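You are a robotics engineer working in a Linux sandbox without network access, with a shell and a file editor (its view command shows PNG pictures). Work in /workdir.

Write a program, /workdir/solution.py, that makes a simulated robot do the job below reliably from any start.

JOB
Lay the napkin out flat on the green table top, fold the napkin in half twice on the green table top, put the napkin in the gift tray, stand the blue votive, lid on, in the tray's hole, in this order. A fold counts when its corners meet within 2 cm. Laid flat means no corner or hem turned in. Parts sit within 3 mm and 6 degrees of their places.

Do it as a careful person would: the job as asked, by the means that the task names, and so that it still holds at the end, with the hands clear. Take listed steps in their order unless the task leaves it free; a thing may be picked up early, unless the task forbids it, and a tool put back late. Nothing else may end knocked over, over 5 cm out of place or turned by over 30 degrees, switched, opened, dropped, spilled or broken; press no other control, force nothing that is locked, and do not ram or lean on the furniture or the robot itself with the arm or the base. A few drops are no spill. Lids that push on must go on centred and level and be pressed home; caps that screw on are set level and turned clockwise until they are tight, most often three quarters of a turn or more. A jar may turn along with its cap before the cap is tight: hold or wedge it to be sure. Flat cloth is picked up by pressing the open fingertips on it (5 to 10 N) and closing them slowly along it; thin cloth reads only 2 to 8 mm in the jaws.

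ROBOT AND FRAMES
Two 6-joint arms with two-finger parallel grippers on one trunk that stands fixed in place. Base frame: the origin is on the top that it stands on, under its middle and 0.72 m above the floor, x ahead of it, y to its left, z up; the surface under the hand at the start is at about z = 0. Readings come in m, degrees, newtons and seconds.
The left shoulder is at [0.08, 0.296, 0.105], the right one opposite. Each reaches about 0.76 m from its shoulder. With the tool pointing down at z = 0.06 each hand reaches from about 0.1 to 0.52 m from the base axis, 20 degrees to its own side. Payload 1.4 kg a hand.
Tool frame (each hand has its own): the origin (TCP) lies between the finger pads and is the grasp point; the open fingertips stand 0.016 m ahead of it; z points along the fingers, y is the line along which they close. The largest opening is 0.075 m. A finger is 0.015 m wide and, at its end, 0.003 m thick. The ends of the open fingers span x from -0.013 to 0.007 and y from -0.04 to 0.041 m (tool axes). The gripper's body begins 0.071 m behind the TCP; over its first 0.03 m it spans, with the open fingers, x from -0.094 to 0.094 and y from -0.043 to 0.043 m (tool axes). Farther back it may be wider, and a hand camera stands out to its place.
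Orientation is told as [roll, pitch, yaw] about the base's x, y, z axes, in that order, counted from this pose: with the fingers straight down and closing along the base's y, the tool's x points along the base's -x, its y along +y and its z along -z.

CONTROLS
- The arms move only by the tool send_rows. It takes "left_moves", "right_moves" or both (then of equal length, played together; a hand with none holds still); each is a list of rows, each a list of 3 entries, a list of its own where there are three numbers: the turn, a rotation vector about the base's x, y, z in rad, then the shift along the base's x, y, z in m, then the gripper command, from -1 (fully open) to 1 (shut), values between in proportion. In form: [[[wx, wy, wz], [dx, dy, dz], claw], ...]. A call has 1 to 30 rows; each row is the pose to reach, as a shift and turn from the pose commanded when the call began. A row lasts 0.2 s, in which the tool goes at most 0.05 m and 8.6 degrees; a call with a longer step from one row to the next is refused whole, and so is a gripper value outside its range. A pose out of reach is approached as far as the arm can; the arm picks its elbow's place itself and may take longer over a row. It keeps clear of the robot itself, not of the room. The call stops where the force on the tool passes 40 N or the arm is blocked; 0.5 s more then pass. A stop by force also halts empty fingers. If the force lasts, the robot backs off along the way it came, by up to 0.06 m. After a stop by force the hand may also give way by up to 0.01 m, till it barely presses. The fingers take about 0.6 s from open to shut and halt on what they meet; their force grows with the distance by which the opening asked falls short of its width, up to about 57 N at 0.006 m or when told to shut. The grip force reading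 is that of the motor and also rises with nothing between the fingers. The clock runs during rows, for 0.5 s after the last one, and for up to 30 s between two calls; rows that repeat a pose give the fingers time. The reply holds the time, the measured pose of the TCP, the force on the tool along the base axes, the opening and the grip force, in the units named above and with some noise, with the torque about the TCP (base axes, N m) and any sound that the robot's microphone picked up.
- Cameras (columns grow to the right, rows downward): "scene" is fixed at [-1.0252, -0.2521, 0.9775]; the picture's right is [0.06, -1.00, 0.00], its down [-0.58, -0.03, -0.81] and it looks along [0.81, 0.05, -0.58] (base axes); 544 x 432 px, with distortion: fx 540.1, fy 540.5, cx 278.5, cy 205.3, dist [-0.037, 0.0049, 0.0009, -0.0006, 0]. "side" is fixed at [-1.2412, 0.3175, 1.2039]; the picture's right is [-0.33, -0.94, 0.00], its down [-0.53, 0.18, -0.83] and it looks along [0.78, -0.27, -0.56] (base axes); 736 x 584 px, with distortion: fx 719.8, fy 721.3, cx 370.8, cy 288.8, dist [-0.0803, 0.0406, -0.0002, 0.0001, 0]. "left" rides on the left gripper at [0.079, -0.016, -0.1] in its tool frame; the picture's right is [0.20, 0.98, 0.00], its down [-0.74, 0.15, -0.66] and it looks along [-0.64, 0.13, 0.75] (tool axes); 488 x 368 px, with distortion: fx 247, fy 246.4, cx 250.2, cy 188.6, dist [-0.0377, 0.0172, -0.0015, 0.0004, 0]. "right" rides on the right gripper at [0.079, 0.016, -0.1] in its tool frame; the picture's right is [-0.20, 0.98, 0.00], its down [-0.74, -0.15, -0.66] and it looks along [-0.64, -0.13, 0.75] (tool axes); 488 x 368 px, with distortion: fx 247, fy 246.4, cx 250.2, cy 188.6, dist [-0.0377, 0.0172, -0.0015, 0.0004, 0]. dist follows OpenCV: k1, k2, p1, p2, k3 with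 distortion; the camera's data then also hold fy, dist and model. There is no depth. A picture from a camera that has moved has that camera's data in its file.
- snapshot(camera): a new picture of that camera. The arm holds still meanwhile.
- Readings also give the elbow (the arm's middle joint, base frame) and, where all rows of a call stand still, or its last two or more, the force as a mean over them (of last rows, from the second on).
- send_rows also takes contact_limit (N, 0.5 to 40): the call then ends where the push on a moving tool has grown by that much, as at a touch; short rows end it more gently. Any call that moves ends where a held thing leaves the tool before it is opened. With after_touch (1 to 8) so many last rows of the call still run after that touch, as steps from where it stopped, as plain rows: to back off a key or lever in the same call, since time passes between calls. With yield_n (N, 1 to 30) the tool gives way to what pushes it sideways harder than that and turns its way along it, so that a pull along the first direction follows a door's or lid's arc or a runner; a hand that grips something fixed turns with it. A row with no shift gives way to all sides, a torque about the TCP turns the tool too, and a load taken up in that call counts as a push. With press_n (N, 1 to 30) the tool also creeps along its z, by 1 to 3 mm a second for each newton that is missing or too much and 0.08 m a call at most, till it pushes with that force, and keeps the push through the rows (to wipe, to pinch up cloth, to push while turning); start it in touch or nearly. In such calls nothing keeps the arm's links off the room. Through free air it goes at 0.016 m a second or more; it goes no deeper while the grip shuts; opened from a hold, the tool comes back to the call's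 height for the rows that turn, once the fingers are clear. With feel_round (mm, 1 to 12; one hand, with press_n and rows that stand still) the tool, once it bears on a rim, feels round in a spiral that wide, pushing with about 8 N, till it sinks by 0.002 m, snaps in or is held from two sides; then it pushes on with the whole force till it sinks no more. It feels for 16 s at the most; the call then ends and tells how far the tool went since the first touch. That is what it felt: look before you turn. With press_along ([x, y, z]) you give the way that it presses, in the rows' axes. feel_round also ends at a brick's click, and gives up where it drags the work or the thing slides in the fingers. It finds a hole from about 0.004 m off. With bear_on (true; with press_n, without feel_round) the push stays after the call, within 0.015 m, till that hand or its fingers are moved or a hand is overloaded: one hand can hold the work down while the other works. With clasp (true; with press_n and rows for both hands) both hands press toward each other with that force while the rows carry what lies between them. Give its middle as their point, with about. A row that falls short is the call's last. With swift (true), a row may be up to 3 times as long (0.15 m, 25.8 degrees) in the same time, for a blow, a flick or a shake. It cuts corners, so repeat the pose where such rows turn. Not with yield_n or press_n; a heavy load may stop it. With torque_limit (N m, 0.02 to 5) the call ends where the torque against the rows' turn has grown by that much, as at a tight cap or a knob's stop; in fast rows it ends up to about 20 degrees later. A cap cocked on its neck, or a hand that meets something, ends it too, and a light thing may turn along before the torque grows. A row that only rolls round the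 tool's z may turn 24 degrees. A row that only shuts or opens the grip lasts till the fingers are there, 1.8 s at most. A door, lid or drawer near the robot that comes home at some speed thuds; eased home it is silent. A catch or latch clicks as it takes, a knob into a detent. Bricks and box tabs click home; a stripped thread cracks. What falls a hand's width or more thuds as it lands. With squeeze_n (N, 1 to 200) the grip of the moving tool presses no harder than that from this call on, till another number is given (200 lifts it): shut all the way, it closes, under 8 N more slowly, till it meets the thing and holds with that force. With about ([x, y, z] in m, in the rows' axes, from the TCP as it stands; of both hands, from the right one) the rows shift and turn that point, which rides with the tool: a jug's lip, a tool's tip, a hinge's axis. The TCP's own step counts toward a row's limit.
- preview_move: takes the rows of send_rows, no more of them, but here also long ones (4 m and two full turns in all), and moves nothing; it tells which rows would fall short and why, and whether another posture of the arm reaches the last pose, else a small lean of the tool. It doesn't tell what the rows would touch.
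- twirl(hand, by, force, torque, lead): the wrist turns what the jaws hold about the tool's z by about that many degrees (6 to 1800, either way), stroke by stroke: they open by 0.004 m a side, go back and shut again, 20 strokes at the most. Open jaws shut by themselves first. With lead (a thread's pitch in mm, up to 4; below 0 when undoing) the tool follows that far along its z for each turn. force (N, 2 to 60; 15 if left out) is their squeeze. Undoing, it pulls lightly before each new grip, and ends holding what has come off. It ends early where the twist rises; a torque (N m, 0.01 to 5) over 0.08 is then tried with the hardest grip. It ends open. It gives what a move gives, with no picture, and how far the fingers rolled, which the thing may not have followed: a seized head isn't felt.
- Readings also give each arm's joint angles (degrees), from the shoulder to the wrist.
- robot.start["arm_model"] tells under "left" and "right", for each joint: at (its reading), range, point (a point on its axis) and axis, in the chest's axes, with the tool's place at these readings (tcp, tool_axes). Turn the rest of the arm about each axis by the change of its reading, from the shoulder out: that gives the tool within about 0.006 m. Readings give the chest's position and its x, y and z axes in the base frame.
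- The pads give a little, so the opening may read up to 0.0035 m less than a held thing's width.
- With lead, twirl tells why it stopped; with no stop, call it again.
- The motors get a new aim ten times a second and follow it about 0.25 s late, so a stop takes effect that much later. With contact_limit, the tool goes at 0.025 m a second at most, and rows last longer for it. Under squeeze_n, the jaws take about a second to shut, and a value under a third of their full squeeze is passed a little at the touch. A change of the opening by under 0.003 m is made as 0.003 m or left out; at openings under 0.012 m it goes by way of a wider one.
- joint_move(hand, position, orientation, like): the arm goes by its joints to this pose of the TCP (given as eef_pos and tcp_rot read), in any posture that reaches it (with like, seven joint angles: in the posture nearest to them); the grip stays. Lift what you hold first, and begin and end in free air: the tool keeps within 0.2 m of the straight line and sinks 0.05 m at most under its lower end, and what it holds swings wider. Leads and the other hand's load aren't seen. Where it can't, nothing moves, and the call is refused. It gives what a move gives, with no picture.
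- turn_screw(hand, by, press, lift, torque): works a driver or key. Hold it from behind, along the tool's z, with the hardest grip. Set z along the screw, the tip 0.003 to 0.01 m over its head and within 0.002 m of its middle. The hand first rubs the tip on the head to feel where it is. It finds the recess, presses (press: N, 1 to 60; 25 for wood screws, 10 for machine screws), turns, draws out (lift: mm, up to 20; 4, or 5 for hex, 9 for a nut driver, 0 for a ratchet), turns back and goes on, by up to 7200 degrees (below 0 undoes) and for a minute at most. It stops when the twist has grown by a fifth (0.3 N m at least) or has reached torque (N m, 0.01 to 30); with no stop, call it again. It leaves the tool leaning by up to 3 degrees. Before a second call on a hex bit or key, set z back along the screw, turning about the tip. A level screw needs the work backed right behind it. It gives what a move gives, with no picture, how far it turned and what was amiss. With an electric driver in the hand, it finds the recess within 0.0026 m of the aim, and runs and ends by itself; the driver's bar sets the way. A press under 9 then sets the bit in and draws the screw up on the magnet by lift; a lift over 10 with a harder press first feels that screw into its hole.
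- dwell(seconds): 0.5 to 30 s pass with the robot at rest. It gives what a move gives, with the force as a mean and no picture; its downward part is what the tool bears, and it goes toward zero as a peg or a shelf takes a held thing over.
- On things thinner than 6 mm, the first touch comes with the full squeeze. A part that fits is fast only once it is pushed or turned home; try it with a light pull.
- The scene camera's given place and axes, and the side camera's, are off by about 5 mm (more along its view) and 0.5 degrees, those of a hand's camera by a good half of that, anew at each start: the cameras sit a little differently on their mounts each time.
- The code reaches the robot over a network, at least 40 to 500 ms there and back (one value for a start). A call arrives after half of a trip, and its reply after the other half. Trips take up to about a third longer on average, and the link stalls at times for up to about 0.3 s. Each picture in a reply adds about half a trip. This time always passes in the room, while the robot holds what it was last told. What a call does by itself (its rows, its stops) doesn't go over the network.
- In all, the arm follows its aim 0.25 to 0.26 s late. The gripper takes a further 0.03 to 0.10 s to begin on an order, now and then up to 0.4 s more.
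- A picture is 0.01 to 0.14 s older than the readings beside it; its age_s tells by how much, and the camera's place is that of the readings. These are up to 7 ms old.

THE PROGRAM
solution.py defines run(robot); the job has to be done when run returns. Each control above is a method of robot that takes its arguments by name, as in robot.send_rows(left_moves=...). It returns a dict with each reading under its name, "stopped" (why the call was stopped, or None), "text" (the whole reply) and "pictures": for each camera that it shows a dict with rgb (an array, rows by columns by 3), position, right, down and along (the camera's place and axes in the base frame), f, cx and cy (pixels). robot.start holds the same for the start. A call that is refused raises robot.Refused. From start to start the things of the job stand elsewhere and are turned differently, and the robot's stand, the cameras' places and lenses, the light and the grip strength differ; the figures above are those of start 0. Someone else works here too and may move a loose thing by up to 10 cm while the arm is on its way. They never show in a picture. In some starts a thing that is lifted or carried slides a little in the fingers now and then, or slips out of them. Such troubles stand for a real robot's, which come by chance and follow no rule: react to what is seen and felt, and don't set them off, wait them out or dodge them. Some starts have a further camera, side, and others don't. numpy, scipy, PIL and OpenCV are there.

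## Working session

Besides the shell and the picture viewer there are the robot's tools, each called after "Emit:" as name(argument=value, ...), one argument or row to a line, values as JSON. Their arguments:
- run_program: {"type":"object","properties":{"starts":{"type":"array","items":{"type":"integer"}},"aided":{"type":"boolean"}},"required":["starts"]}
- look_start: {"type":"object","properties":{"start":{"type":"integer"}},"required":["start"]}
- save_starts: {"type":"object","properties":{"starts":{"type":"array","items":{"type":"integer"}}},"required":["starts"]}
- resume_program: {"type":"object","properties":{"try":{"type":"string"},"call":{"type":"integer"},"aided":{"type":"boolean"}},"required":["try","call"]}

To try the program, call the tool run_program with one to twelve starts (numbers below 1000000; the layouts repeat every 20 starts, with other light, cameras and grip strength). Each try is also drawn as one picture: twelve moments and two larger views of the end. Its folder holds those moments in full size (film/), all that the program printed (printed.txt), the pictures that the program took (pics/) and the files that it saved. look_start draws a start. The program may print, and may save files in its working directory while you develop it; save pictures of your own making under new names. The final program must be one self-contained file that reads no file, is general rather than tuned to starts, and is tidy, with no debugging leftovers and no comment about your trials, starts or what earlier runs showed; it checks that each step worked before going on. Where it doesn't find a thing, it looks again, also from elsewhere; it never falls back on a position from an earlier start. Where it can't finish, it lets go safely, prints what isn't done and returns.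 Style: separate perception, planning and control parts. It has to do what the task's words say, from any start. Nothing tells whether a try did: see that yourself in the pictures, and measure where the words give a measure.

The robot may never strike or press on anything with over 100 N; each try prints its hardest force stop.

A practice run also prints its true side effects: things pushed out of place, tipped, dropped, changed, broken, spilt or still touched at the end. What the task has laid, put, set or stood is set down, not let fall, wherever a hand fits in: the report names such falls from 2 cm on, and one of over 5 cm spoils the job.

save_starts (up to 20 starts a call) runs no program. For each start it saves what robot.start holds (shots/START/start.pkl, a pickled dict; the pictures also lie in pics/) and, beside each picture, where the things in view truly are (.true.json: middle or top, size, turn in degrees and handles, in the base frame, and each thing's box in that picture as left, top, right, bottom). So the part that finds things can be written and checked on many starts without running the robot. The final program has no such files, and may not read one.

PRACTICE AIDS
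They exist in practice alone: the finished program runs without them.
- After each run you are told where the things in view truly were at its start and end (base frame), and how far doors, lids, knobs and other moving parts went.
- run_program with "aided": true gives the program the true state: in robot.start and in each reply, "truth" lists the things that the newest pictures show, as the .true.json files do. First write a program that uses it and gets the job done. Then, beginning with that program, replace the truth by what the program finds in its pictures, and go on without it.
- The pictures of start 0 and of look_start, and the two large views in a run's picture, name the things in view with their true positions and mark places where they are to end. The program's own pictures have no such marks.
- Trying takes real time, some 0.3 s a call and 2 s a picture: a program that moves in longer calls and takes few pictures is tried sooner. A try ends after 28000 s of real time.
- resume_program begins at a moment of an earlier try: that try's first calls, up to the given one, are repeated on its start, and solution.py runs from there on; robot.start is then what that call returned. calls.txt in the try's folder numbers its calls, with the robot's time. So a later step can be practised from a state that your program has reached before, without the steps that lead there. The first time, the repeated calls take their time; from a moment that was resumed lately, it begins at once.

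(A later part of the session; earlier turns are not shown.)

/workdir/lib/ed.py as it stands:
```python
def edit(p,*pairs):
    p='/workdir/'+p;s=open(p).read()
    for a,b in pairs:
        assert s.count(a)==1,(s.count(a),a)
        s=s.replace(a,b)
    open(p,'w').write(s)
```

View /workdir/view/a.png

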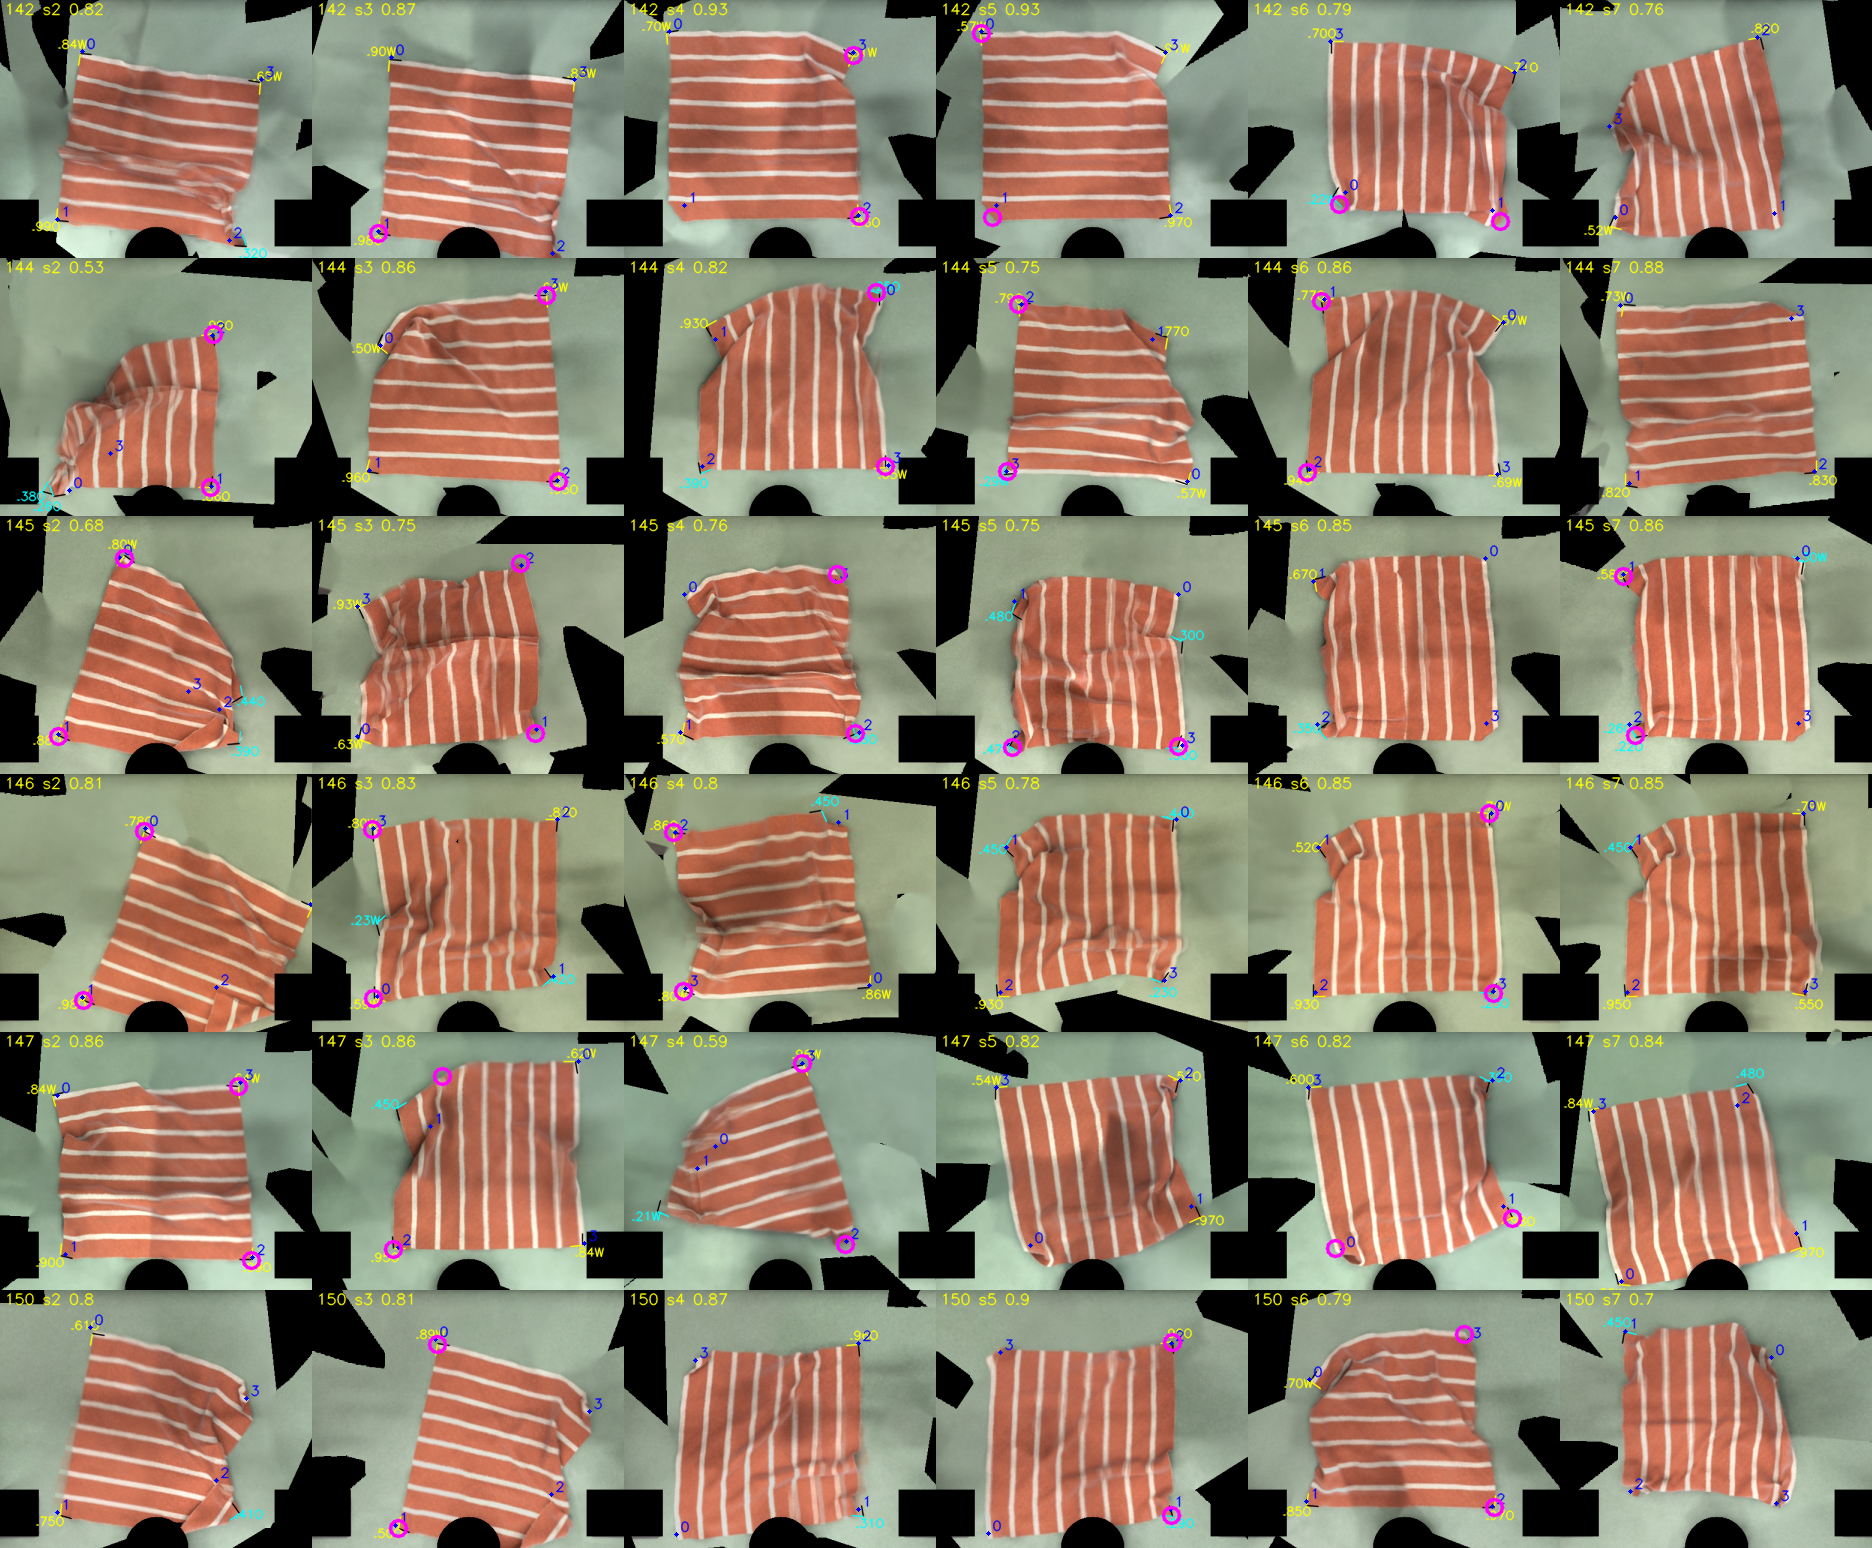

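```bash
cd /workdir; for s in 142 145 146 147 149 150 151; do echo == $s; grep -E "^(WIPE|    true|SPREAD)" runs/087_start$s/log.txt | grep -B1 -A1 WIPE | grep -v "^--" | cut -c1-120; done; diff /tmp/w/src_084/k_flatplan.py src/k_flatplan.py | head -60
```

```text
== 142
    true [[344, 123, 1], [65, 164, 1], [30, -123, 29], [297, -176, 1]] [282, 290, 274, 303] 412
WIPE 2 [30, -123, 29] [28, -118] cost 0.6
    true [[334, 127, 1], [44, 150, 1], [7, -140, 31], [298, -177, 1]] [291, 294, 295, 306] 422
== 145
    true [[360, -136, 1], [321, 151, 11], [83, 145, 1], [84, -137, 1]] [290, 238, 282, 276] 395
WIPE 1 [321, 151, 11] [353, 143] cost 2.1
    true [[360, -136, 1], [332, 155, 13], [83, 145, 1], [84, -137, 1]] [293, 249, 282, 276] 395
== 146
    true [[354, -140, 2], [307, 143, 6], [66, 153, 2], [86, -121, 13]] [287, 241, 275, 269] 411
WIPE 3 [86, -121, 13] [110, -145] cost 0.0
    true [[365, -146, 2], [308, 143, 6], [66, 148, 2], [68, -149, 10]] [295, 242, 297, 297] 419
    true [[365, -146, 2], [308, 143, 6], [66, 148, 2], [68, -149, 10]] [295, 242, 297, 297] 419
WIPE 3 [68, -149, 10] [73, -173] cost 1.1
    true [[365, -146, 2], [308, 143, 6], [66, 148, 2], [68, -149, 10]] [295, 242, 297, 297] 419
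== 147
    true [[75, 102, 12], [140, -165, 1], [349, -147, 1], [338, 159, 1]] [275, 210, 306, 269] 380
WIPE 0 [75, 102, 12] [0, 104] cost 0.6
    true [[68, 102, 12], [140, -165, 1], [349, -147, 1], [337, 159, 1]] [277, 210, 306, 275] 379
    true [[14, 157, 12], [94, -134, 1], [308, -35, 1], [298, 205, 2]] [302, 236, 240, 288] 396
WIPE 0 [14, 157, 12] [0, 168] cost 3.0
    true [[3, 192, 10], [70, -109, 1], [294, -31, 1], [303, 206, 2]] [308, 237, 237, 300] 392
== 149
    true [[57, -127, 10], [353, -154, 1], [359, 132, 1], [89, 120, 1]] [297, 286, 270, 249] 398
WIPE 0 [57, -127, 10] [49, -112] cost 0.3
    true [[33, -145, 11], [336, -165, 1], [348, 128, 1], [73, 112, 1]] [304, 293, 275, 260] 417
    true [[61, 149, 3], [68, -160, 1], [375, -137, 1], [319, 125, 25]] [309, 308, 269, 260] 425
WIPE 3 [319, 125, 25] [343, 165] cost 1.2
    true [[61, 149, 4], [68, -160, 1], [375, -137, 1], [359, 154, 1]] [309, 308, 291, 298] 428
== 150
    true [[368, 110, 1], [59, 165, 1], [113, -101, 10], [249, -150, 15]] [314, 272, 145, 286] 368
WIPE 2 [113, -101, 10] [14, -115] cost 0.7
WIPE 3 [249, -150, 15] [284, -156] cost 0.1
    true [[347, 55, 1], [38, 121, 1], [89, -139, 10], [228, -203, 14]] [316, 265, 153, 284] 376
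    true [[23, 172, 1], [64, -130, 5], [341, -131, 6], [313, 141, 14]] [305, 277, 274, 292] 439
WIPE 3 [313, 141, 14] [300, 160] cost 0.2
    true [[24, 173, 1], [64, -130, 5], [341, -132, 6], [326, 152, 1]] [306, 277, 284, 303] 440
== 151
    true [[372, 114, 14], [64, 135, 2], [45, -175, 4], [321, -170, 12]] [309, 311, 276, 289] 436
WIPE 0 [372, 114, 14] [371, 115] cost 7.4
WIPE 3 [321, -170, 12] [345, -154] cost 1.8
    true [[372, 114, 14], [64, 134, 2], [47, -175, 2], [337, -173, 23]] [309, 309, 291, 289] 435
    true [[358, -179, 11], [360, 129, 2], [59, 117, 1], [57, -166, 13]] [308, 301, 283, 301] 423
WIPE 0 [358, -179, 11] [360, -172] cost 2.9
WIPE 3 [57, -166, 13] [73, -173] cost 1.0
    true [[366, -184, 6], [342, 125, 2], [38, 94, 2], [58, -197, 18]] [310, 306, 292, 309] 430
    true [[381, 144, 8], [80, 161, 1], [58, -142, 3], [322, -149, 14]] [302, 304, 264, 299] 431
WIPE 3 [322, -149, 14] [352, -124] cost 2.0
    true [[382, 146, 9], [79, 160, 1], [64, -145, 3], [329, -146, 11]] [303, 305, 265, 297] 431
50a51
>     FLING = (0.205, 0.015, 0.0), (0.335, 0.005, 0.0), (0.207, -0.025, 0.0), (0.232, -0.148, 0.07), (0.208, -0.24, 0.05)
63c64
<     def stage(self, centre, z, gap=None, done=1.0):
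---
>     def stage(self, centre, z, gap=None, done=1.0, lag=0.0):
73c74
<         return {h: Move.easy(self.arms[h], at_height(places[h], z), self.yaws[h] + done * self.carry.turns[h] + back) for h in HANDS}
---
>         return {h: Move.easy(self.arms[h], at_height(places[h], z), self.yaws[h] + done * self.carry.turns[h] + back, lag) for h in HANDS}
87c88
<         return self.stage(np.array([0.228 if self.trail[0] > 0 else 0.07, self.end[1]]), self.top)
---
>         return self.stage(np.array([0.125 if self.trail[0] > 0 else 0.07, self.end[1]]), self.top)
92c93
<             way = [(0.36, self.top, 0.34), (0.36, self.top - 0.005, 0.17), (0.355, 0.09 + self.top / 2, 0.4)]
---
>             way = [(x, self.top + z, lag, 0.7) for x, z, lag in self.FLING]
94,96c95,97
<             way = [(0.036, self.top - 0.025, 0.1), (0.08, self.top - 0.06, 0.17)]
<         way.append((self.end[0] + 0.044 * self.trail[0], 0.035, 0.17))
<         stages = [(self.stage(np.array([x, self.end[1]]), z), speed) for x, z, speed in way]
---
>             way = [(0.036, self.top - 0.025, 0.0, 0.1), (0.08, self.top - 0.06, 0.0, 0.17)]
>         way.append((self.end[0] + 0.044 * self.trail[0], 0.035, 0.0, 0.17))
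>         stages = [(self.stage(np.array([x, self.end[1]]), z, lag=lag), speed) for x, z, lag, speed in way]
189,191c190,191
< class Comb:
<     """Opens a corner that is turned in. A hand pinches the cloth behind the flap and lifts it, so that the flap springs
<     down, and draws the flap's tip over the table. Then the outer finger wipes over it, and both draw the corner back out."""
---
> class Wipe:
>     """Smooths a corner that stands up or is turned over: one finger pins the cloth while the other wipes outward."""
193c193
<     OPENING, LIFT, SWEEP = 0.034, 0.028, 0.025
---
>     LEAST = 0.012
196,198c196,199
<         self.flaw, self.cost = flaw, np.inf
<         self.ear = flaw.depth + np.clip(flaw.depth + 0.004, 0.016, 0.034)        # from the corner to the outer finger
<         outer = flaw.vertex + self.ear * flaw.inward
---
>         self.cost = np.inf
>         begin = np.clip(2 * flaw.depth + 0.012, 0.036, 0.066)        # of the outer finger, from the vertex
>         self.stroke = min(begin + 0.002, FULL_OPENING - self.LEAST)
>         hold = Across(flaw.vertex + (begin - self.stroke) * flaw.inward, bearing(flaw.inward), self.LEAST + self.stroke)
200d200
<             hold = Across(outer, bearing(flaw.inward), self.OPENING)
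203,217c203,209
<                 self.cost, self.hand, self.pinch = grips.costs[0], hand, hold.pinch(grips.axes[0])
<         if np.isfinite(self.cost):
<             self.inward = at_height(unit(self.pinch.gather), 0.0)
< 
<     def sweep(self, start):
<         """From where the hand has shut."""
<         return [Move(start - 0.008 * self.inward + UP * self.LIFT), Move(start + self.SWEEP * self.inward + UP * 0.002)]
< 
<     def wipe(self, start):
<         """From where the sweep has ended."""
<         wipe = min(self.ear - 0.005, FULL_OPENING - self.OPENING)
```

```bash
cd /workdir; cat src/i_cloth.py
```

```text
SIDE, LAYER = 0.312, 0.0022              # the napkin, and how thick a layer of it lies
STRIPE_PERIOD, STRIPE_WIDTH = 0.039, 0.0097


@functools.lru_cache(maxsize=2)
def level_grid(x, y, reach_x, reach_y, z, cell):
    steps = [np.arange(middle - reach, middle + reach - cell / 2, cell) for middle, reach in ((x, reach_x), (y, reach_y))]
    return np.dstack(np.meshgrid(*steps, [z])).astype(np.float32)


class TopView:
    """A picture laid onto a level plane, one cell a millimetre; x runs along the columns."""

    CELL = 0.001

    def __init__(self, view, centre, reach, z=0.001):
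        self.view, self.z = view, z
        self.origin = np.asarray(centre[:2], float) - reach
        self.points = level_grid(*centre[:2], *np.broadcast_to(reach, 2), z, self.CELL)
        bands = np.array_split(self.points, 8)        # to spare memory
        self.pixels = np.concatenate([view.project(band).astype(np.float32) for band in bands])
        self.seen = view.shows(self.pixels)
        self.red = self.layer(view.colours.red)

    def layer(self, image):
        return cv2.remap(image, self.pixels, None, cv2.INTER_LINEAR)

    def at(self, layer, xy):
        return sample_at(layer.astype(np.float32, copy=False), (np.asarray(xy) - self.origin) / self.CELL)

    def outline(self, mask):
        """The mask's outer contours, anticlockwise, with points a millimetre apart."""
        loops = []
        for contour in cv2.findContours(mask.astype(np.uint8), cv2.RETR_EXTERNAL, cv2.CHAIN_APPROX_NONE)[0]:
            if len(contour) > 40:
                points = ndimage.gaussian_filter1d(contour[::-1, 0] * self.CELL + self.origin, 1.2, axis=0, mode="wrap")
                arc = np.r_[0, np.cumsum(np.linalg.norm(np.diff(points, axis=0), axis=1))]
                even = np.arange(0, arc[-1], self.CELL)
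                loops.append(np.c_[np.interp(even, arc, points[:, 0]), np.interp(even, arc, points[:, 1])])
        return loops


class Corner:
    """A pointed place of the cloth's outline. `sides` are the directions of its two edges, the
    cloth lying to the left of the first; `score` tells how much it looks like a corner of the napkin."""

    def __init__(self, point, sides, score, hem=None, hemmed_side=None, eye=None):
        self.point, self.sides, self.score = point, sides, score
        self.hem, self.hemmed_side = hem, hemmed_side     # white hem or not; the side that the stripes run along
        self.eye = eye

    @property
    def inward(self):
        return unit(self.sides.sum(0))


class Flaw:
    """A corner that should reach to `vertex`, while the cloth begins only `depth` from there."""

    def __init__(self, vertex, inward, depth):
        self.vertex, self.inward, self.depth = vertex, inward, depth


class ClothView(TopView):
    """The napkin in one picture."""

    def __init__(self, view, centre, reach, open_table, z=0.001):
        super().__init__(view, centre, reach, z)
        self.seen &= open_table(self.points, view.place)
        self._mend_clipping()
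        orange = (self.layer(view.colours.orange.astype(np.float32)) > 0.5) & self.seen
        orange = cv2.morphologyEx(orange.astype(np.uint8), cv2.MORPH_OPEN, np.ones((3, 3), np.uint8))
        near = cv2.distanceTransform(1 - orange, cv2.DIST_L2, 3) < 0.016 / self.CELL
        self.cloth = ndimage.binary_opening((self.red > 0.135) & near & self.seen, iterations=2)
        self.table = self.seen & (self.red < 0.135)
        self.area = self.cloth.sum() * self.CELL ** 2

    def _mend_clipping(self):
        """Where the picture clips, white stripes lose their hue, and glare on the table looks like them."""
        level = self.layer(self.view.colours.brightest)
        disc = cv2.getStructuringElement(cv2.MORPH_ELLIPSE, (17, 17))
        glare = cv2.morphologyEx(((level > 226) & (self.red < 0.3)).astype(np.uint8), cv2.MORPH_OPEN, disc)
        glare = ndimage.binary_dilation(glare, iterations=6) & (self.red < 0.3)
        self.red = np.where(glare, 0.0, np.maximum(self.red, 0.25 * np.clip((level - 226) / 20, 0, 1))).astype(np.float32)

    def grain(self):
        """The stripes' direction, as complex numbers with four times its angle, so that along and across are alike."""
        slope = sum(ndimage.gaussian_filter(self.red, 1.5, order) * part for order, part in (((0, 1), 1), ((1, 0), 1j)))
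        return slope ** 4 / (np.abs(slope) ** 2 + 1e-12) * ndimage.binary_erosion(self.cloth, iterations=6)

    def stripe_start(self, point, way):
        """Where a white stripe begins, going that way, if one does so close to the point; else the point."""
        steps = np.arange(-0.02, 0.03, 0.0005)
        band = point + steps[:, None, None] * way + np.linspace(-0.008, 0.008, 5)[:, None] * left_of(way)
        shown = self.at(self.cloth, band) + 1e-6
        red = np.average(self.at(self.red, band), axis=1, weights=shown)
        stripe, offsets = np.convolve(red, np.full(20, 0.05), "valid"), steps[:-19]
        start = int(np.argmin(np.where(np.abs(offsets) < 0.012, stripe, np.inf)))
        plain = shown.max(1)[start - 6:start + 26].min() > 0.5 and stripe[start] < min(stripe[start - 1], stripe[start + 1], np.median(red) - 0.2)
        return point + offsets[start] * way if plain else point

    def edge_line(self, points):
        """A point and the direction of the line through a piece of outline, and how far the piece strays from it."""
        along = unit(points[-1] - points[0])
        outward, steps = np.array([along[1], -along[0]]), np.arange(-0.005, 0.0041, 0.0005)
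        points = points + half_way(self.at(self.red, points[:, None] + steps[:, None] * outward), steps)[:, None] * outward
        middle = points.mean(0)
        direction = np.linalg.svd(points - middle, full_matrices=False)[2][0]
        direction *= np.sign(direction @ along)
        return middle, direction, float(np.std((points - middle) @ left_of(direction)))

    def corners(self):
        found = []
        for loop in self.outline(self.cloth):
            ahead, behind = np.roll(loop, -11, 0) - loop, np.roll(loop, 11, 0) - loop
            angle = (np.arctan2(behind[:, 1], behind[:, 0]) - np.arctan2(ahead[:, 1], ahead[:, 0])) % (2 * np.pi)
            for i in np.nonzero((angle == ndimage.minimum_filter1d(angle, 21, mode="wrap")) & (angle < np.radians(135)))[0]:
                around = np.roll(loop, 30 - i, 0)[:61]
                outside = loop[i] + 0.006 * np.array([heading(a) for a in np.linspace(0, 6.28, 12)])
                if len(around) == 61 and self.at(self.seen, outside).min() > 0.5:
                    found.append(self._judge(around))
        return sorted(found, key=lambda c: -c.score)

    def _judge(self, around):
        """The corner at the middle of 61 points of outline."""
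        (a, first, stray_a), (b, second, stray_b) = self.edge_line(around[35:50]), self.edge_line(around[11:26])
        sides, apex = np.array([first, -second]), around[30]
        angle = (bearing(sides[1]) - bearing(sides[0])) % (2 * np.pi)
        point = apex
        if np.radians(50) < angle < np.radians(140):
            point = crossing(a, first, b, second)
        blunt = max((apex - point) @ unit(sides.sum(0)) - 0.003, 0.0)
        if blunt > 0.003:
            point = apex
        steps = np.arange(0.003, 0.046, 0.0015)
        u, v = np.meshgrid(steps, steps, indexing="ij")
        patch = point + u[..., None] * sides[0] + v[..., None] * sides[1]
        red = self.at(self.red, patch)
        whiteness = np.clip((np.percentile(red, 75) * 0.93 - red) / 0.36, 0, 1)
        weight = np.exp(-(u * u + v * v) / (2 * 0.02 ** 2)) * self.at(self.seen, patch)
        missing = np.average(red < 0.135, weights=weight + 1e-9)
        fits = []
        for hemmed_side, depth in enumerate((v, u)):
            for hem in (True, False):
                phase = wrap((depth if hem else -depth) - STRIPE_WIDTH / 2, STRIPE_PERIOD)
                phase = np.where(hem | (depth > STRIPE_WIDTH), phase, 1.0)
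                white = np.clip((STRIPE_WIDTH / 2 - np.abs(phase)) / 0.004 + 0.5, 0, 1)
                fits.append((np.average(np.abs(white - whiteness), weights=weight + 1e-9), hem, hemmed_side))
        misfit, hem, hemmed_side = min(fits)
        faults = np.array([(angle - np.pi / 2) / np.radians(14), blunt / 0.002, max(stray_a, stray_b) / 0.0009,
                           misfit / 0.2, missing / 0.2])
        corner = Corner(point, sides, float(1 / (1 + 0.25 * faults @ faults) ** 2), hem, hemmed_side, self.view.place)
        corner.faults = faults
        return corner


class ClothMap:
    """The napkin as several pictures show it together."""

    def __init__(self, centre, reach, open_table):
        self.centre, self.reach, self.open_table = centre, reach, open_table
        self.views = []

    def add(self, view):
        latest = ClothView(view, self.centre, self.reach, self.open_table)
        self.views.append(latest)
        self.table = np.any([v.table for v in self.views], axis=0)
        self.cloth = np.any([v.cloth for v in self.views], axis=0) & ~self.table
        if self.cloth.any():
            self.cloth &= largest_part(ndimage.binary_dilation(self.cloth, iterations=25))
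        self.points = latest.points[self.cloth].astype(float)
        self.area = self.cloth.sum() * latest.CELL ** 2

    def unseen_rim(self):
        """Points next to the cloth that no picture has shown yet."""
        grid = self.views[0]
        rim = ndimage.binary_dilation(self.cloth, iterations=10) & ~np.any([v.seen for v in self.views], axis=0)
        points = grid.points[rim]
        return points[self.open_table(points, np.array([0.2, 0.0, 1.0]))]

    def corners(self):
        """All pictures' corners, best first, each only once."""
        kept = []
        for corner in sorted((c for v in self.views for c in v.corners()), key=lambda c: -c.score):
            if all(np.linalg.norm(corner.point - k.point) > 0.014 for k in kept):
                kept.append(corner)
        return kept

    @property
    def squarish(self):
        return self.area > 0.68 * SIDE ** 2 and self.rectangle()[1] > 0.78

    def square_corners(self):
        """The four corners of a napkin that lies nearly open, judged also by how well they fill out its quadrangle."""
        box, points, seen, found = self.quadrangle(), self.points[:, :2], self.corners(), []
        for i, vertex in enumerate(box):
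            sides = np.array([unit(box[(i + 1) % 4] - vertex), unit(box[i - 1] - vertex)])
            depth = (points - vertex) @ unit(sides.sum(0))
            tip = points[depth < depth.min() + 0.002].mean(0)
            fill = 1 / (1 + (max(depth.min(), 0.0) / 0.012) ** 2)
            near = [c for c in seen if np.linalg.norm(c.point - tip) < 0.014 or c.score > 0.5 and np.linalg.norm(c.point - vertex) < 0.07]
            if near and near[0].score > 0.5:
                found.append(near[0])
            else:
                found.append(Corner(tip, sides, fill * (0.5 + 0.6 * (near[0].score if near else 0.0))))
        return found

    def edge_likeness(self, start, end):
        """From 0 to 1: whether the cloth lies to the left of that line, with its stripes along or across it."""
        along = unit(end - start)
        share, depth = ((self.views[0].points[..., :2] - start) @ direction for direction in (along, left_of(along)))
        band = self.cloth & (depth > 0.0) & (depth < 0.05) & (share > 0.0) & (share < np.linalg.norm(end - start))
        grain = np.concatenate([view.grain()[band] for view in self.views])
        square = np.real(grain.sum() * np.exp(-4j * bearing(along))) / (np.abs(grain).sum() + 1e-9)
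        return np.interp(square, [-0.5, 0.3], [0.4, 1.0]) * np.mean(depth[self.cloth] > -0.02) ** 1.5

    def edge_from(self, corner, side):
        """The outline from a corner on, along one of its sides, for as long as it leads away from it."""
        loops = self.views[0].outline(self.cloth)
        if not loops:
            return np.zeros((0, 2))
        loop = min(loops, key=lambda points: np.linalg.norm(points - corner.point, axis=1).min())[::1 - 2 * side]
        points = np.roll(loop, -np.argmin(np.linalg.norm(loop - corner.point, axis=1)), 0)[:340]
        distance = np.linalg.norm(points - corner.point, axis=1)
        astray = np.nonzero((np.maximum.accumulate(distance) > distance + 0.006)
                            | (distance < 0.8 * np.arange(len(points)) * TopView.CELL - 0.012))[0]
        return points[:astray[0]] if len(astray) else points

    def has_moved(self, view):
        """Whether a new picture shows bare table well inside the cloth's outline, which is vague for a heap."""
        tolerance = 0.008 if self.rectangle()[1] > 0.88 else 0.024
        inside = cv2.distanceTransform(self.cloth.astype(np.uint8), cv2.DIST_L2, 3) > tolerance / TopView.CELL
        seen = ClothView(view, self.centre, self.reach, self.open_table)
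        steep = np.linalg.norm(seen.points - view.place, axis=-1) < 1.7 * view.place[2]
        return np.sum(inside & steep & seen.table) > 300

    def rectangle(self):
        """The smallest rectangle round the cloth: its corners, anticlockwise, and the share that the cloth fills."""
        box = cv2.boxPoints(cv2.minAreaRect(self.points[:, :2].astype(np.float32) * 1000)).astype(float) / 1000
        box = box[np.argsort([bearing(p - box.mean(0)) for p in box])]
        return box, self.area / np.prod(np.linalg.norm(box[1:3] - box[:2], axis=1) + TopView.CELL)

    def side_points(self, start, end):
        """Points of the outline near that side of the rectangle as the pictures show them, and how much each is to be trusted."""
        outward, depths = -left_of(unit(end - start)), np.arange(-0.004, 0.04, 0.001)
        thickness, steps = LAYER * min(SIDE ** 2 / self.area, 4), np.arange(-0.005, 0.0041, 0.0005)
        points, weights = [], []
        for station, view in itertools.product(np.linspace(start, end, 36)[3:-3], self.views):
            inside = view.at(self.cloth, station - depths[:, None] * outward) > 0.5
            line = station + (np.arange(0.012, -0.008, -0.001) - depths[np.argmax(inside)])[:, None] * outward
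            cloth = view.at(view.cloth, line) > 0.5
            if inside.any() and cloth.any() and not cloth[0] and view.at(view.seen, line[3:]).min() > 0.5:
                edge = line[np.argmax(cloth)]
                slant = (edge - view.view.place[:2]) @ outward / view.view.place[2]
                shift = half_way(view.at(view.red, edge + steps[:, None] * outward)[None], steps)[0]
                points.append(edge + (shift - thickness * max(slant, 0.0)) * outward)
                weights.append(1 / (1 + (slant / 0.25) ** 2) ** 2)
        return np.array(points), np.array(weights)

    def side_line(self, start, end):
        """A point and the direction of the line along the outline near that side of the rectangle."""
        along, (points, weights) = unit(end - start), self.side_points(start, end)
        if len(points) < 8:
            return start, along
        run, depth, misses = (points - start) @ along, (points - start) @ left_of(along), 0.0
        for _ in range(6):
            slope, offset = np.polyfit(run, depth, 1, w=np.sqrt(weights / np.hypot(misses, 0.001)))
            misses = depth - slope * run - offset
        return start + offset * left_of(along), unit(along + slope * left_of(along))

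    def quadrangle(self):
        """Where the lines along the cloth's four sides meet: near right, far right, far left, near left."""
        box = self.rectangle()[0]
        lines = [self.side_line(start, end) for start, end in zip(box, np.roll(box, -1, 0))]
        return np.array([crossing(*lines[i - 1], *lines[i]) for i in range(4)])

    def flaws(self):
        """For a napkin that lies nearly open: the corners that are not out and flat, the worst first."""
        box, corners, found = self.quadrangle(), self.corners(), []
        for i, vertex in enumerate(box):
            inward = unit(unit(box[(i + 1) % 4] - vertex) + unit(box[i - 1] - vertex))
            depths = np.arange(-0.02, 0.08, 0.001)
            lines = vertex + depths[:, None, None] * inward + np.linspace(-0.004, 0.004, 3)[:, None] * left_of(inward)
            depth = depths[np.argmax(self.views[0].at(self.cloth, lines).max(1) > 0.5)]
            score = max((c.score for c in corners if np.linalg.norm(c.point - vertex) < 0.02), default=0.0)
            if score < 0.3:
                found.append(Flaw(vertex, inward, depth))
        return sorted(found, key=lambda flaw: -flaw.depth)

    def stripe_way(self):
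        """The direction from the whitest hem into the cloth. Going that way, a white stripe starts at the napkin's middle."""
        box, hems = self.quadrangle(), []
        for start, end in zip(box, np.roll(box, -1, 0)):
            inward = left_of(unit(end - start))
            band = np.linspace(start, end, 60)[6:-6, None] + np.arange(0.002, 0.009, 0.001)[:, None] * inward
            reds = np.concatenate([view.at(view.red, band)[view.at(view.cloth, band) > 0.5] for view in self.views])
            hems.append((reds.mean() if len(reds) else np.inf, inward))
        return min(hems, key=lambda hem: hem[0])[1]

    def lies_neat(self, folds):
        """Whether the outline is that of the napkin lying flat with all its corners out, or with so many true folds."""
        size = SIDE * np.array([(1, 1), (0.5, 1), (0.5, 0.5)][folds])
        if not 0.953 < self.area / size.prod() < 1.25:
            return False
        box = self.quadrangle()
        sides = np.linalg.norm(box - np.roll(box, -1, 0), axis=1).reshape(2, 2)
        if np.abs(sides - size).max() > (0.021, 0.018, 0.02)[folds]:
            return False
        corners = [c.point for c in self.corners() if c.score > 0.15]
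        return folds > 0 or len(corners) >= 4 and cdist(box, corners).min(1).max() < 0.016
```

```bash
cd /workdir; cp -r src /tmp/w/src_087; python3 - <<'E'
import sys;sys.path.insert(0,'lib')
from ed import edit
edit('src/k_flatplan.py',
("    FLING = (0.205, 0.015, 0.0), (0.335, 0.005, 0.0), (0.207, -0.025, 0.0), (0.232, -0.148, 0.07), (0.208, -0.24, 0.05)\n",""),
("done=1.0, lag=0.0):","done=1.0):"),
("+ back, lag) for","+ back) for"),
("0.125 if self.trail","0.228 if self.trail"),
("way = [(x, self.top + z, lag, 0.7) for x, z, lag in self.FLING]","way = [(0.36, self.top, 0.34), (0.36, self.top - 0.005, 0.17), (0.355, 0.09 + self.top / 2, 0.4)]"),
("[(0.036, self.top - 0.025, 0.0, 0.1), (0.08, self.top - 0.06, 0.0, 0.17)]","[(0.036, self.top - 0.025, 0.1), (0.08, self.top - 0.06, 0.17)]"),
("0.035, 0.0, 0.17))","0.035, 0.17))"),
("z, lag=lag), speed) for x, z, lag, speed in way]","z), speed) for x, z, speed in way]"))
E
diff /tmp/w/src_084/k_flatplan.py src/k_flatplan.py | head -8; diff /tmp/w/src_084/c_motion.py src/c_motion.py; cat src/c_motion.py
```

```text
189,191c189,190
< class Comb:
<     """Opens a corner that is turned in. A hand pinches the cloth behind the flap and lifts it, so that the flap springs
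<     down, and draws the flap's tip over the table. Then the outer finger wipes over it, and both draw the corner back out."""
---
> class Wipe:
>     """Smooths a corner that stands up or is turned over: one finger pins the cloth while the other wipes outward."""
193c192
9,10c9,10
<     def easy(cls, arm, point, yaw):
<         """A move to the point with a yaw as near to that one as the wrist allows."""
---
>     def easy(cls, arm, point, yaw, higher=0.0):
>         """A move to the point with a yaw as near to that one as the wrist allows, leaning as it must that much higher up."""
13c13
<         return cls(point, arm.easy_axes(point, facing + np.clip(wrap(yaw - facing), -1.9, 1.9)))
---
>         return cls(point, arm.easy_axes(point + UP * higher, facing + np.clip(wrap(yaw - facing), -1.9, 1.9)))
class Move:
    """A goal for one hand: fingertip place, tool axes and opening; what is left out stays."""

    def __init__(self, point=None, axes=None, opening=None):
        self.point = None if point is None else np.asarray(point, float)
        self.axes, self.opening = axes, opening

    @classmethod
    def easy(cls, arm, point, yaw, higher=0.0):
        """A move to the point with a yaw as near to that one as the wrist allows, leaning as it must that much higher up."""
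        point = np.array(point, float)
        facing = arm.facing(point)
        return cls(point, arm.easy_axes(point + UP * higher, facing + np.clip(wrap(yaw - facing), -1.9, 1.9)))


class Motion:
    """Turns goals into rows, sends them and keeps track of what is commanded."""

    ROW_SHIFT, ROW_TURN, CALL_ROWS = 0.046, np.radians(8.2), 30
    SWIFT = 0.25        # above this speed, rows are three times as long

    def __init__(self, robot, model):
        self.robot = robot
        self.reply = robot.start
        chest = np.array(robot.start["chest position"])
        self.arms = {h: Arm(model[h], chest) for h in HANDS}
        self.commanded = {h: self.read_joints(h) for h in HANDS}
        self.opening = {h: FULL_OPENING for h in HANDS}

    def reading(self, hand, name):
        return np.array(self.reply[f"{hand}_{name}"], float)

    def read_joints(self, hand):
        """The joint readings, refined by the TCP's reading, which has the finer steps."""
        chain = self.arms[hand].chain
        q = np.radians(self.reading(hand, "joint angles")[JOINTS])
        position, _, points, spins, _ = chain.state(q)
        J = np.cross(spins, position - points).T
        return q + J.T @ np.linalg.solve(J @ J.T + 0.005 * np.eye(3), self.reading(hand, "eef_pos") - position)

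    def joints(self, hand):
        return self.read_joints(hand) + self.arms[hand].offset

    def aimed_joints(self, hand):
        return self.commanded[hand] + self.arms[hand].offset

    def tip(self, hand):
        return self.arms[hand].tip(self.joints(hand))

    def aim(self, hand):
        return self.arms[hand].tip(self.aimed_joints(hand))

    def balls(self, hand):
        return self.arms[hand].balls(self.aimed_joints(hand))

    def plan(self, goals, speed=0.18, least_rows=1, start=None):
        """Rows (true joint angles, opening) for each hand along straight legs through its goals,
        and the worst miss on the way. The speed may be given for each leg."""
        goals = {h: g if isinstance(g, list) else [g] for h, g in goals.items()}
        latest = {h: self.aimed_joints(h) for h in HANDS} | (start or {})
        paths = {h: [(latest[h], self.opening[h])] for h in goals}
        wanted = {h: self.arms[h].tip(latest[h]) for h in goals}
        worst = 0.0
        for leg, pace in enumerate(np.broadcast_to(speed, max(len(g) for g in goals.values()))):
            legs, count, stride = {}, least_rows, 3 if pace > self.SWIFT else 1
            for hand, moves in goals.items():
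                move = moves[leg] if leg < len(moves) else Move()
                point, axes = wanted[hand]
                end = (point if move.point is None else move.point, axes if move.axes is None else move.axes)
                axes_at, angle = self._swing(self.arms[hand], point, axes, *end)
                opening = paths[hand][-1][1]
                legs[hand] = (point, end[0], axes_at, opening, opening if move.opening is None else move.opening)
                count = max(count, np.linalg.norm(end[0] - point) / (0.2 * pace), 1.05 * angle / (stride * self.ROW_TURN))
                wanted[hand] = end
            count, steps = int(np.ceil(count - 1e-6)), 2 * stride - 1       # long rows are solved in several steps
            for step in range(1, count * steps + 1):
                row, share = {}, step / (count * steps)
                for hand, (a, b, axes_at, open_a, open_b) in legs.items():
                    neighbour = self.arms[OTHER[hand]].balls(latest[OTHER[hand]])
                    latest[hand], miss = self.arms[hand].follow(a + (b - a) * share, axes_at(share), latest[hand], neighbour)
                    row[hand] = (latest[hand], open_a + (open_b - open_a) * share)
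                    worst = max(worst, miss)
                if step % steps == 0:
                    self._append(paths, row, stride)
        return {h: p[1:] for h, p in paths.items()}, worst

    @staticmethod
    def _swing(arm, start, start_axes, end, end_axes):
        """The tool's axes along a leg, turning the way that the wrist's roll allows, and the angle."""
        def split(point, axes):
            tilt = unit(np.cross(-UP, axes[:, 2])) * np.arccos(np.clip(-axes[2, 2], -1, 1))
            facing = arm.facing(point)
            return tilt, facing + wrap(yaw_of(axes) - facing)
        (tilt_a, yaw_a), (tilt_b, yaw_b) = split(start, start_axes), split(end, end_axes)

        def axes_at(share):
            return turn(tilt_a + (tilt_b - tilt_a) * share) @ tool_axes(yaw_a + (yaw_b - yaw_a) * share)
        return axes_at, float(np.hypot(np.linalg.norm(tilt_b - tilt_a), yaw_b - yaw_a))

    def _append(self, paths, row, stride=1):
        """Adds a row, in as many parts as the limits on one step ask for."""
        for parts in range(1, 200):
            shares = np.linspace(0, 1, parts + 1)
            steps = {h: np.array([paths[h][-1][0] + (q - paths[h][-1][0]) * s for s in shares]) for h, (q, _) in row.items()}
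            poses = [self.arms[h].read_pose(steps[h]) for h in row]
            if all(np.linalg.norm(np.diff(p, axis=0), axis=1).max() <= stride * self.ROW_SHIFT
                   and np.linalg.norm(turn_vector(r[1:] @ np.swapaxes(r[:-1], 1, 2)), axis=1).max() <= stride * self.ROW_TURN
                   for p, r in poses):
                break
        for hand, (_, opening) in row.items():
            before = paths[hand][-1][1]
            paths[hand] += list(zip(steps[hand][1:], before + (opening - before) * shares[1:]))

    def play(self, paths, rest=0, slack=0.018, **options):
        """Sends the rows; returns why they were stopped, or None. The tools may end `slack` off their aims."""
        paths = {h: p + [p[-1]] * rest for h, p in paths.items()}
        for first in range(0, len(next(iter(paths.values()))), self.CALL_ROWS):
            rows, part = {}, {h: p[first:first + self.CALL_ROWS] for h, p in paths.items()}
            for hand, path in part.items():
                arm = self.arms[hand]
                p0, r0 = arm.chain.pose(self.commanded[hand])
                poses = [(*arm.read_pose(q), opening) for q, opening in path]
                rows[f"{hand}_moves"] = [[turn_vector(r @ r0.T).tolist(), (p - p0).tolist(), claw_for(opening)]
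                                         for p, r, opening in poses]
            self.reply = self.robot.send_rows(**rows, **options)
            stopped = self.reply["stopped"]
            for hand, path in part.items():
                self.commanded[hand] = path[-1][0] - self.arms[hand].offset
                self.opening[hand] = path[-1][1]
                if "press_n" not in options and not stopped and self._astray(hand) > slack:
                    stopped = "fell short"
                if self.reply["stopped"] or "out of reach" in self.reply["text"]:
                    self.commanded[hand] = self.read_joints(hand)
                elif "press_n" in options:
                    self._keep_height(hand)
            if stopped:
                return stopped
        return None

    def _keep_height(self, hand):
        """A press leaves the command at the height where the tool has come to bear."""
        arm, (point, axes) = self.arms[hand], self.aim(hand)
        q = arm.follow(at_height(point, self.tip(hand)[0][2]), axes, self.aimed_joints(hand), None)[0]
        self.commanded[hand] = q - arm.offset

    def _astray(self, hand):
        (point, axes), (aim, aim_axes) = self.tip(hand), self.aim(hand)
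        return max(np.linalg.norm(point - aim), 0.18 * np.linalg.norm(turn_vector(axes @ aim_axes.T)))

    def leading(self, hand, point, axes):
        """A move that brings the hand there although its soft joints lag as they do now."""
        (tip, tip_axes), (aim, aim_axes) = self.tip(hand), self.aim(hand)
        return Move(point + at_height(aim - tip, 0.0), aim_axes @ tip_axes.T @ axes)

    def go(self, goals, speed=0.18, least_rows=1, **options):
        """Moves the fingertips along straight legs."""
        paths, miss = self.plan(goals, speed, least_rows)
        if np.max(speed) > self.SWIFT:
            options["swift"] = True
        return "out of reach" if miss > options.get("slack", 0.015) else self.play(paths, **options)

    def travel(self, postures, opening=None, floor=0.085):
        """Moves hands through free air to postures, by a new way if they are held up. Returns why they did not get there."""
        for berths in ((0.035, 0.012), (0.05, 0.035, 0.012)):
            stopped = self._travel(postures, opening, floor, berths)
            self.commanded.update({h: self.read_joints(h) for h in postures if self._astray(h) > 0.006})
            if stopped != "fell short":
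                break
        return stopped

    def _travel(self, postures, opening, floor, berths):
        """The hands rise first if they are low, and move at the same time where that is safe."""
        low = {h: self.arms[h].off_foot(self.aim(h)[0]) for h in postures if self.aim(h)[0][2] < floor}
        rises = {h: [Move(point + UP * 0.008), Move(at_height(point, floor + 0.01))] for h, point in low.items()}
        rises = rises and self.plan(rises, speed=0.22)[0]
        latest = {h: rises[h][-1][0] if h in rises else self.aimed_joints(h) for h in HANDS}
        for berth, order in itertools.product(berths, itertools.permutations(postures)):
            paths = self._in_turn(order, dict(latest), postures, opening, floor, berth)
            if paths:
                break
        else:
            return "no way"
        if len(paths) == 2:
            (first, lead), (second, follow) = paths.items()
            for delay in range(0, len(lead) + 2, 2):
                paths = self._padded({first: lead, second: follow[:1] * delay + follow})
                q, others = (np.array([row[0] for row in paths[h]]) for h in (first, second))
                room = self.arms[first].room_beside(q, self.arms[second].balls(others))
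                if room.min() > min(room[0], room[-1], berth) - 0.003:
                    break
        count = len(next(iter(rises.values()), []))
        return self.play({h: rises.get(h, path[:1] * count) + path[1:] for h, path in paths.items()}, rest=1)

    def _in_turn(self, order, latest, postures, opening, floor, berth):
        """The rows by which the hands reach their postures one after the other; None if there is no way."""
        paths = {h: [(latest[h], self.opening[h])] for h in order}
        for hand in order:
            neighbour = self.arms[OTHER[hand]].balls(latest[OTHER[hand]])
            route = self.arms[hand].route(latest[hand], postures[hand], neighbour, floor, berth)
            if route is None:
                return None
            for via in route:
                self._append(paths, {hand: (via, self.opening[hand] if opening is None else opening)})
            latest[hand] = postures[hand]
        return paths

    @staticmethod
    def _padded(paths):
        count = max(len(path) for path in paths.values())
        return {h: path + path[-1:] * (count - len(path)) for h, path in paths.items()}
```

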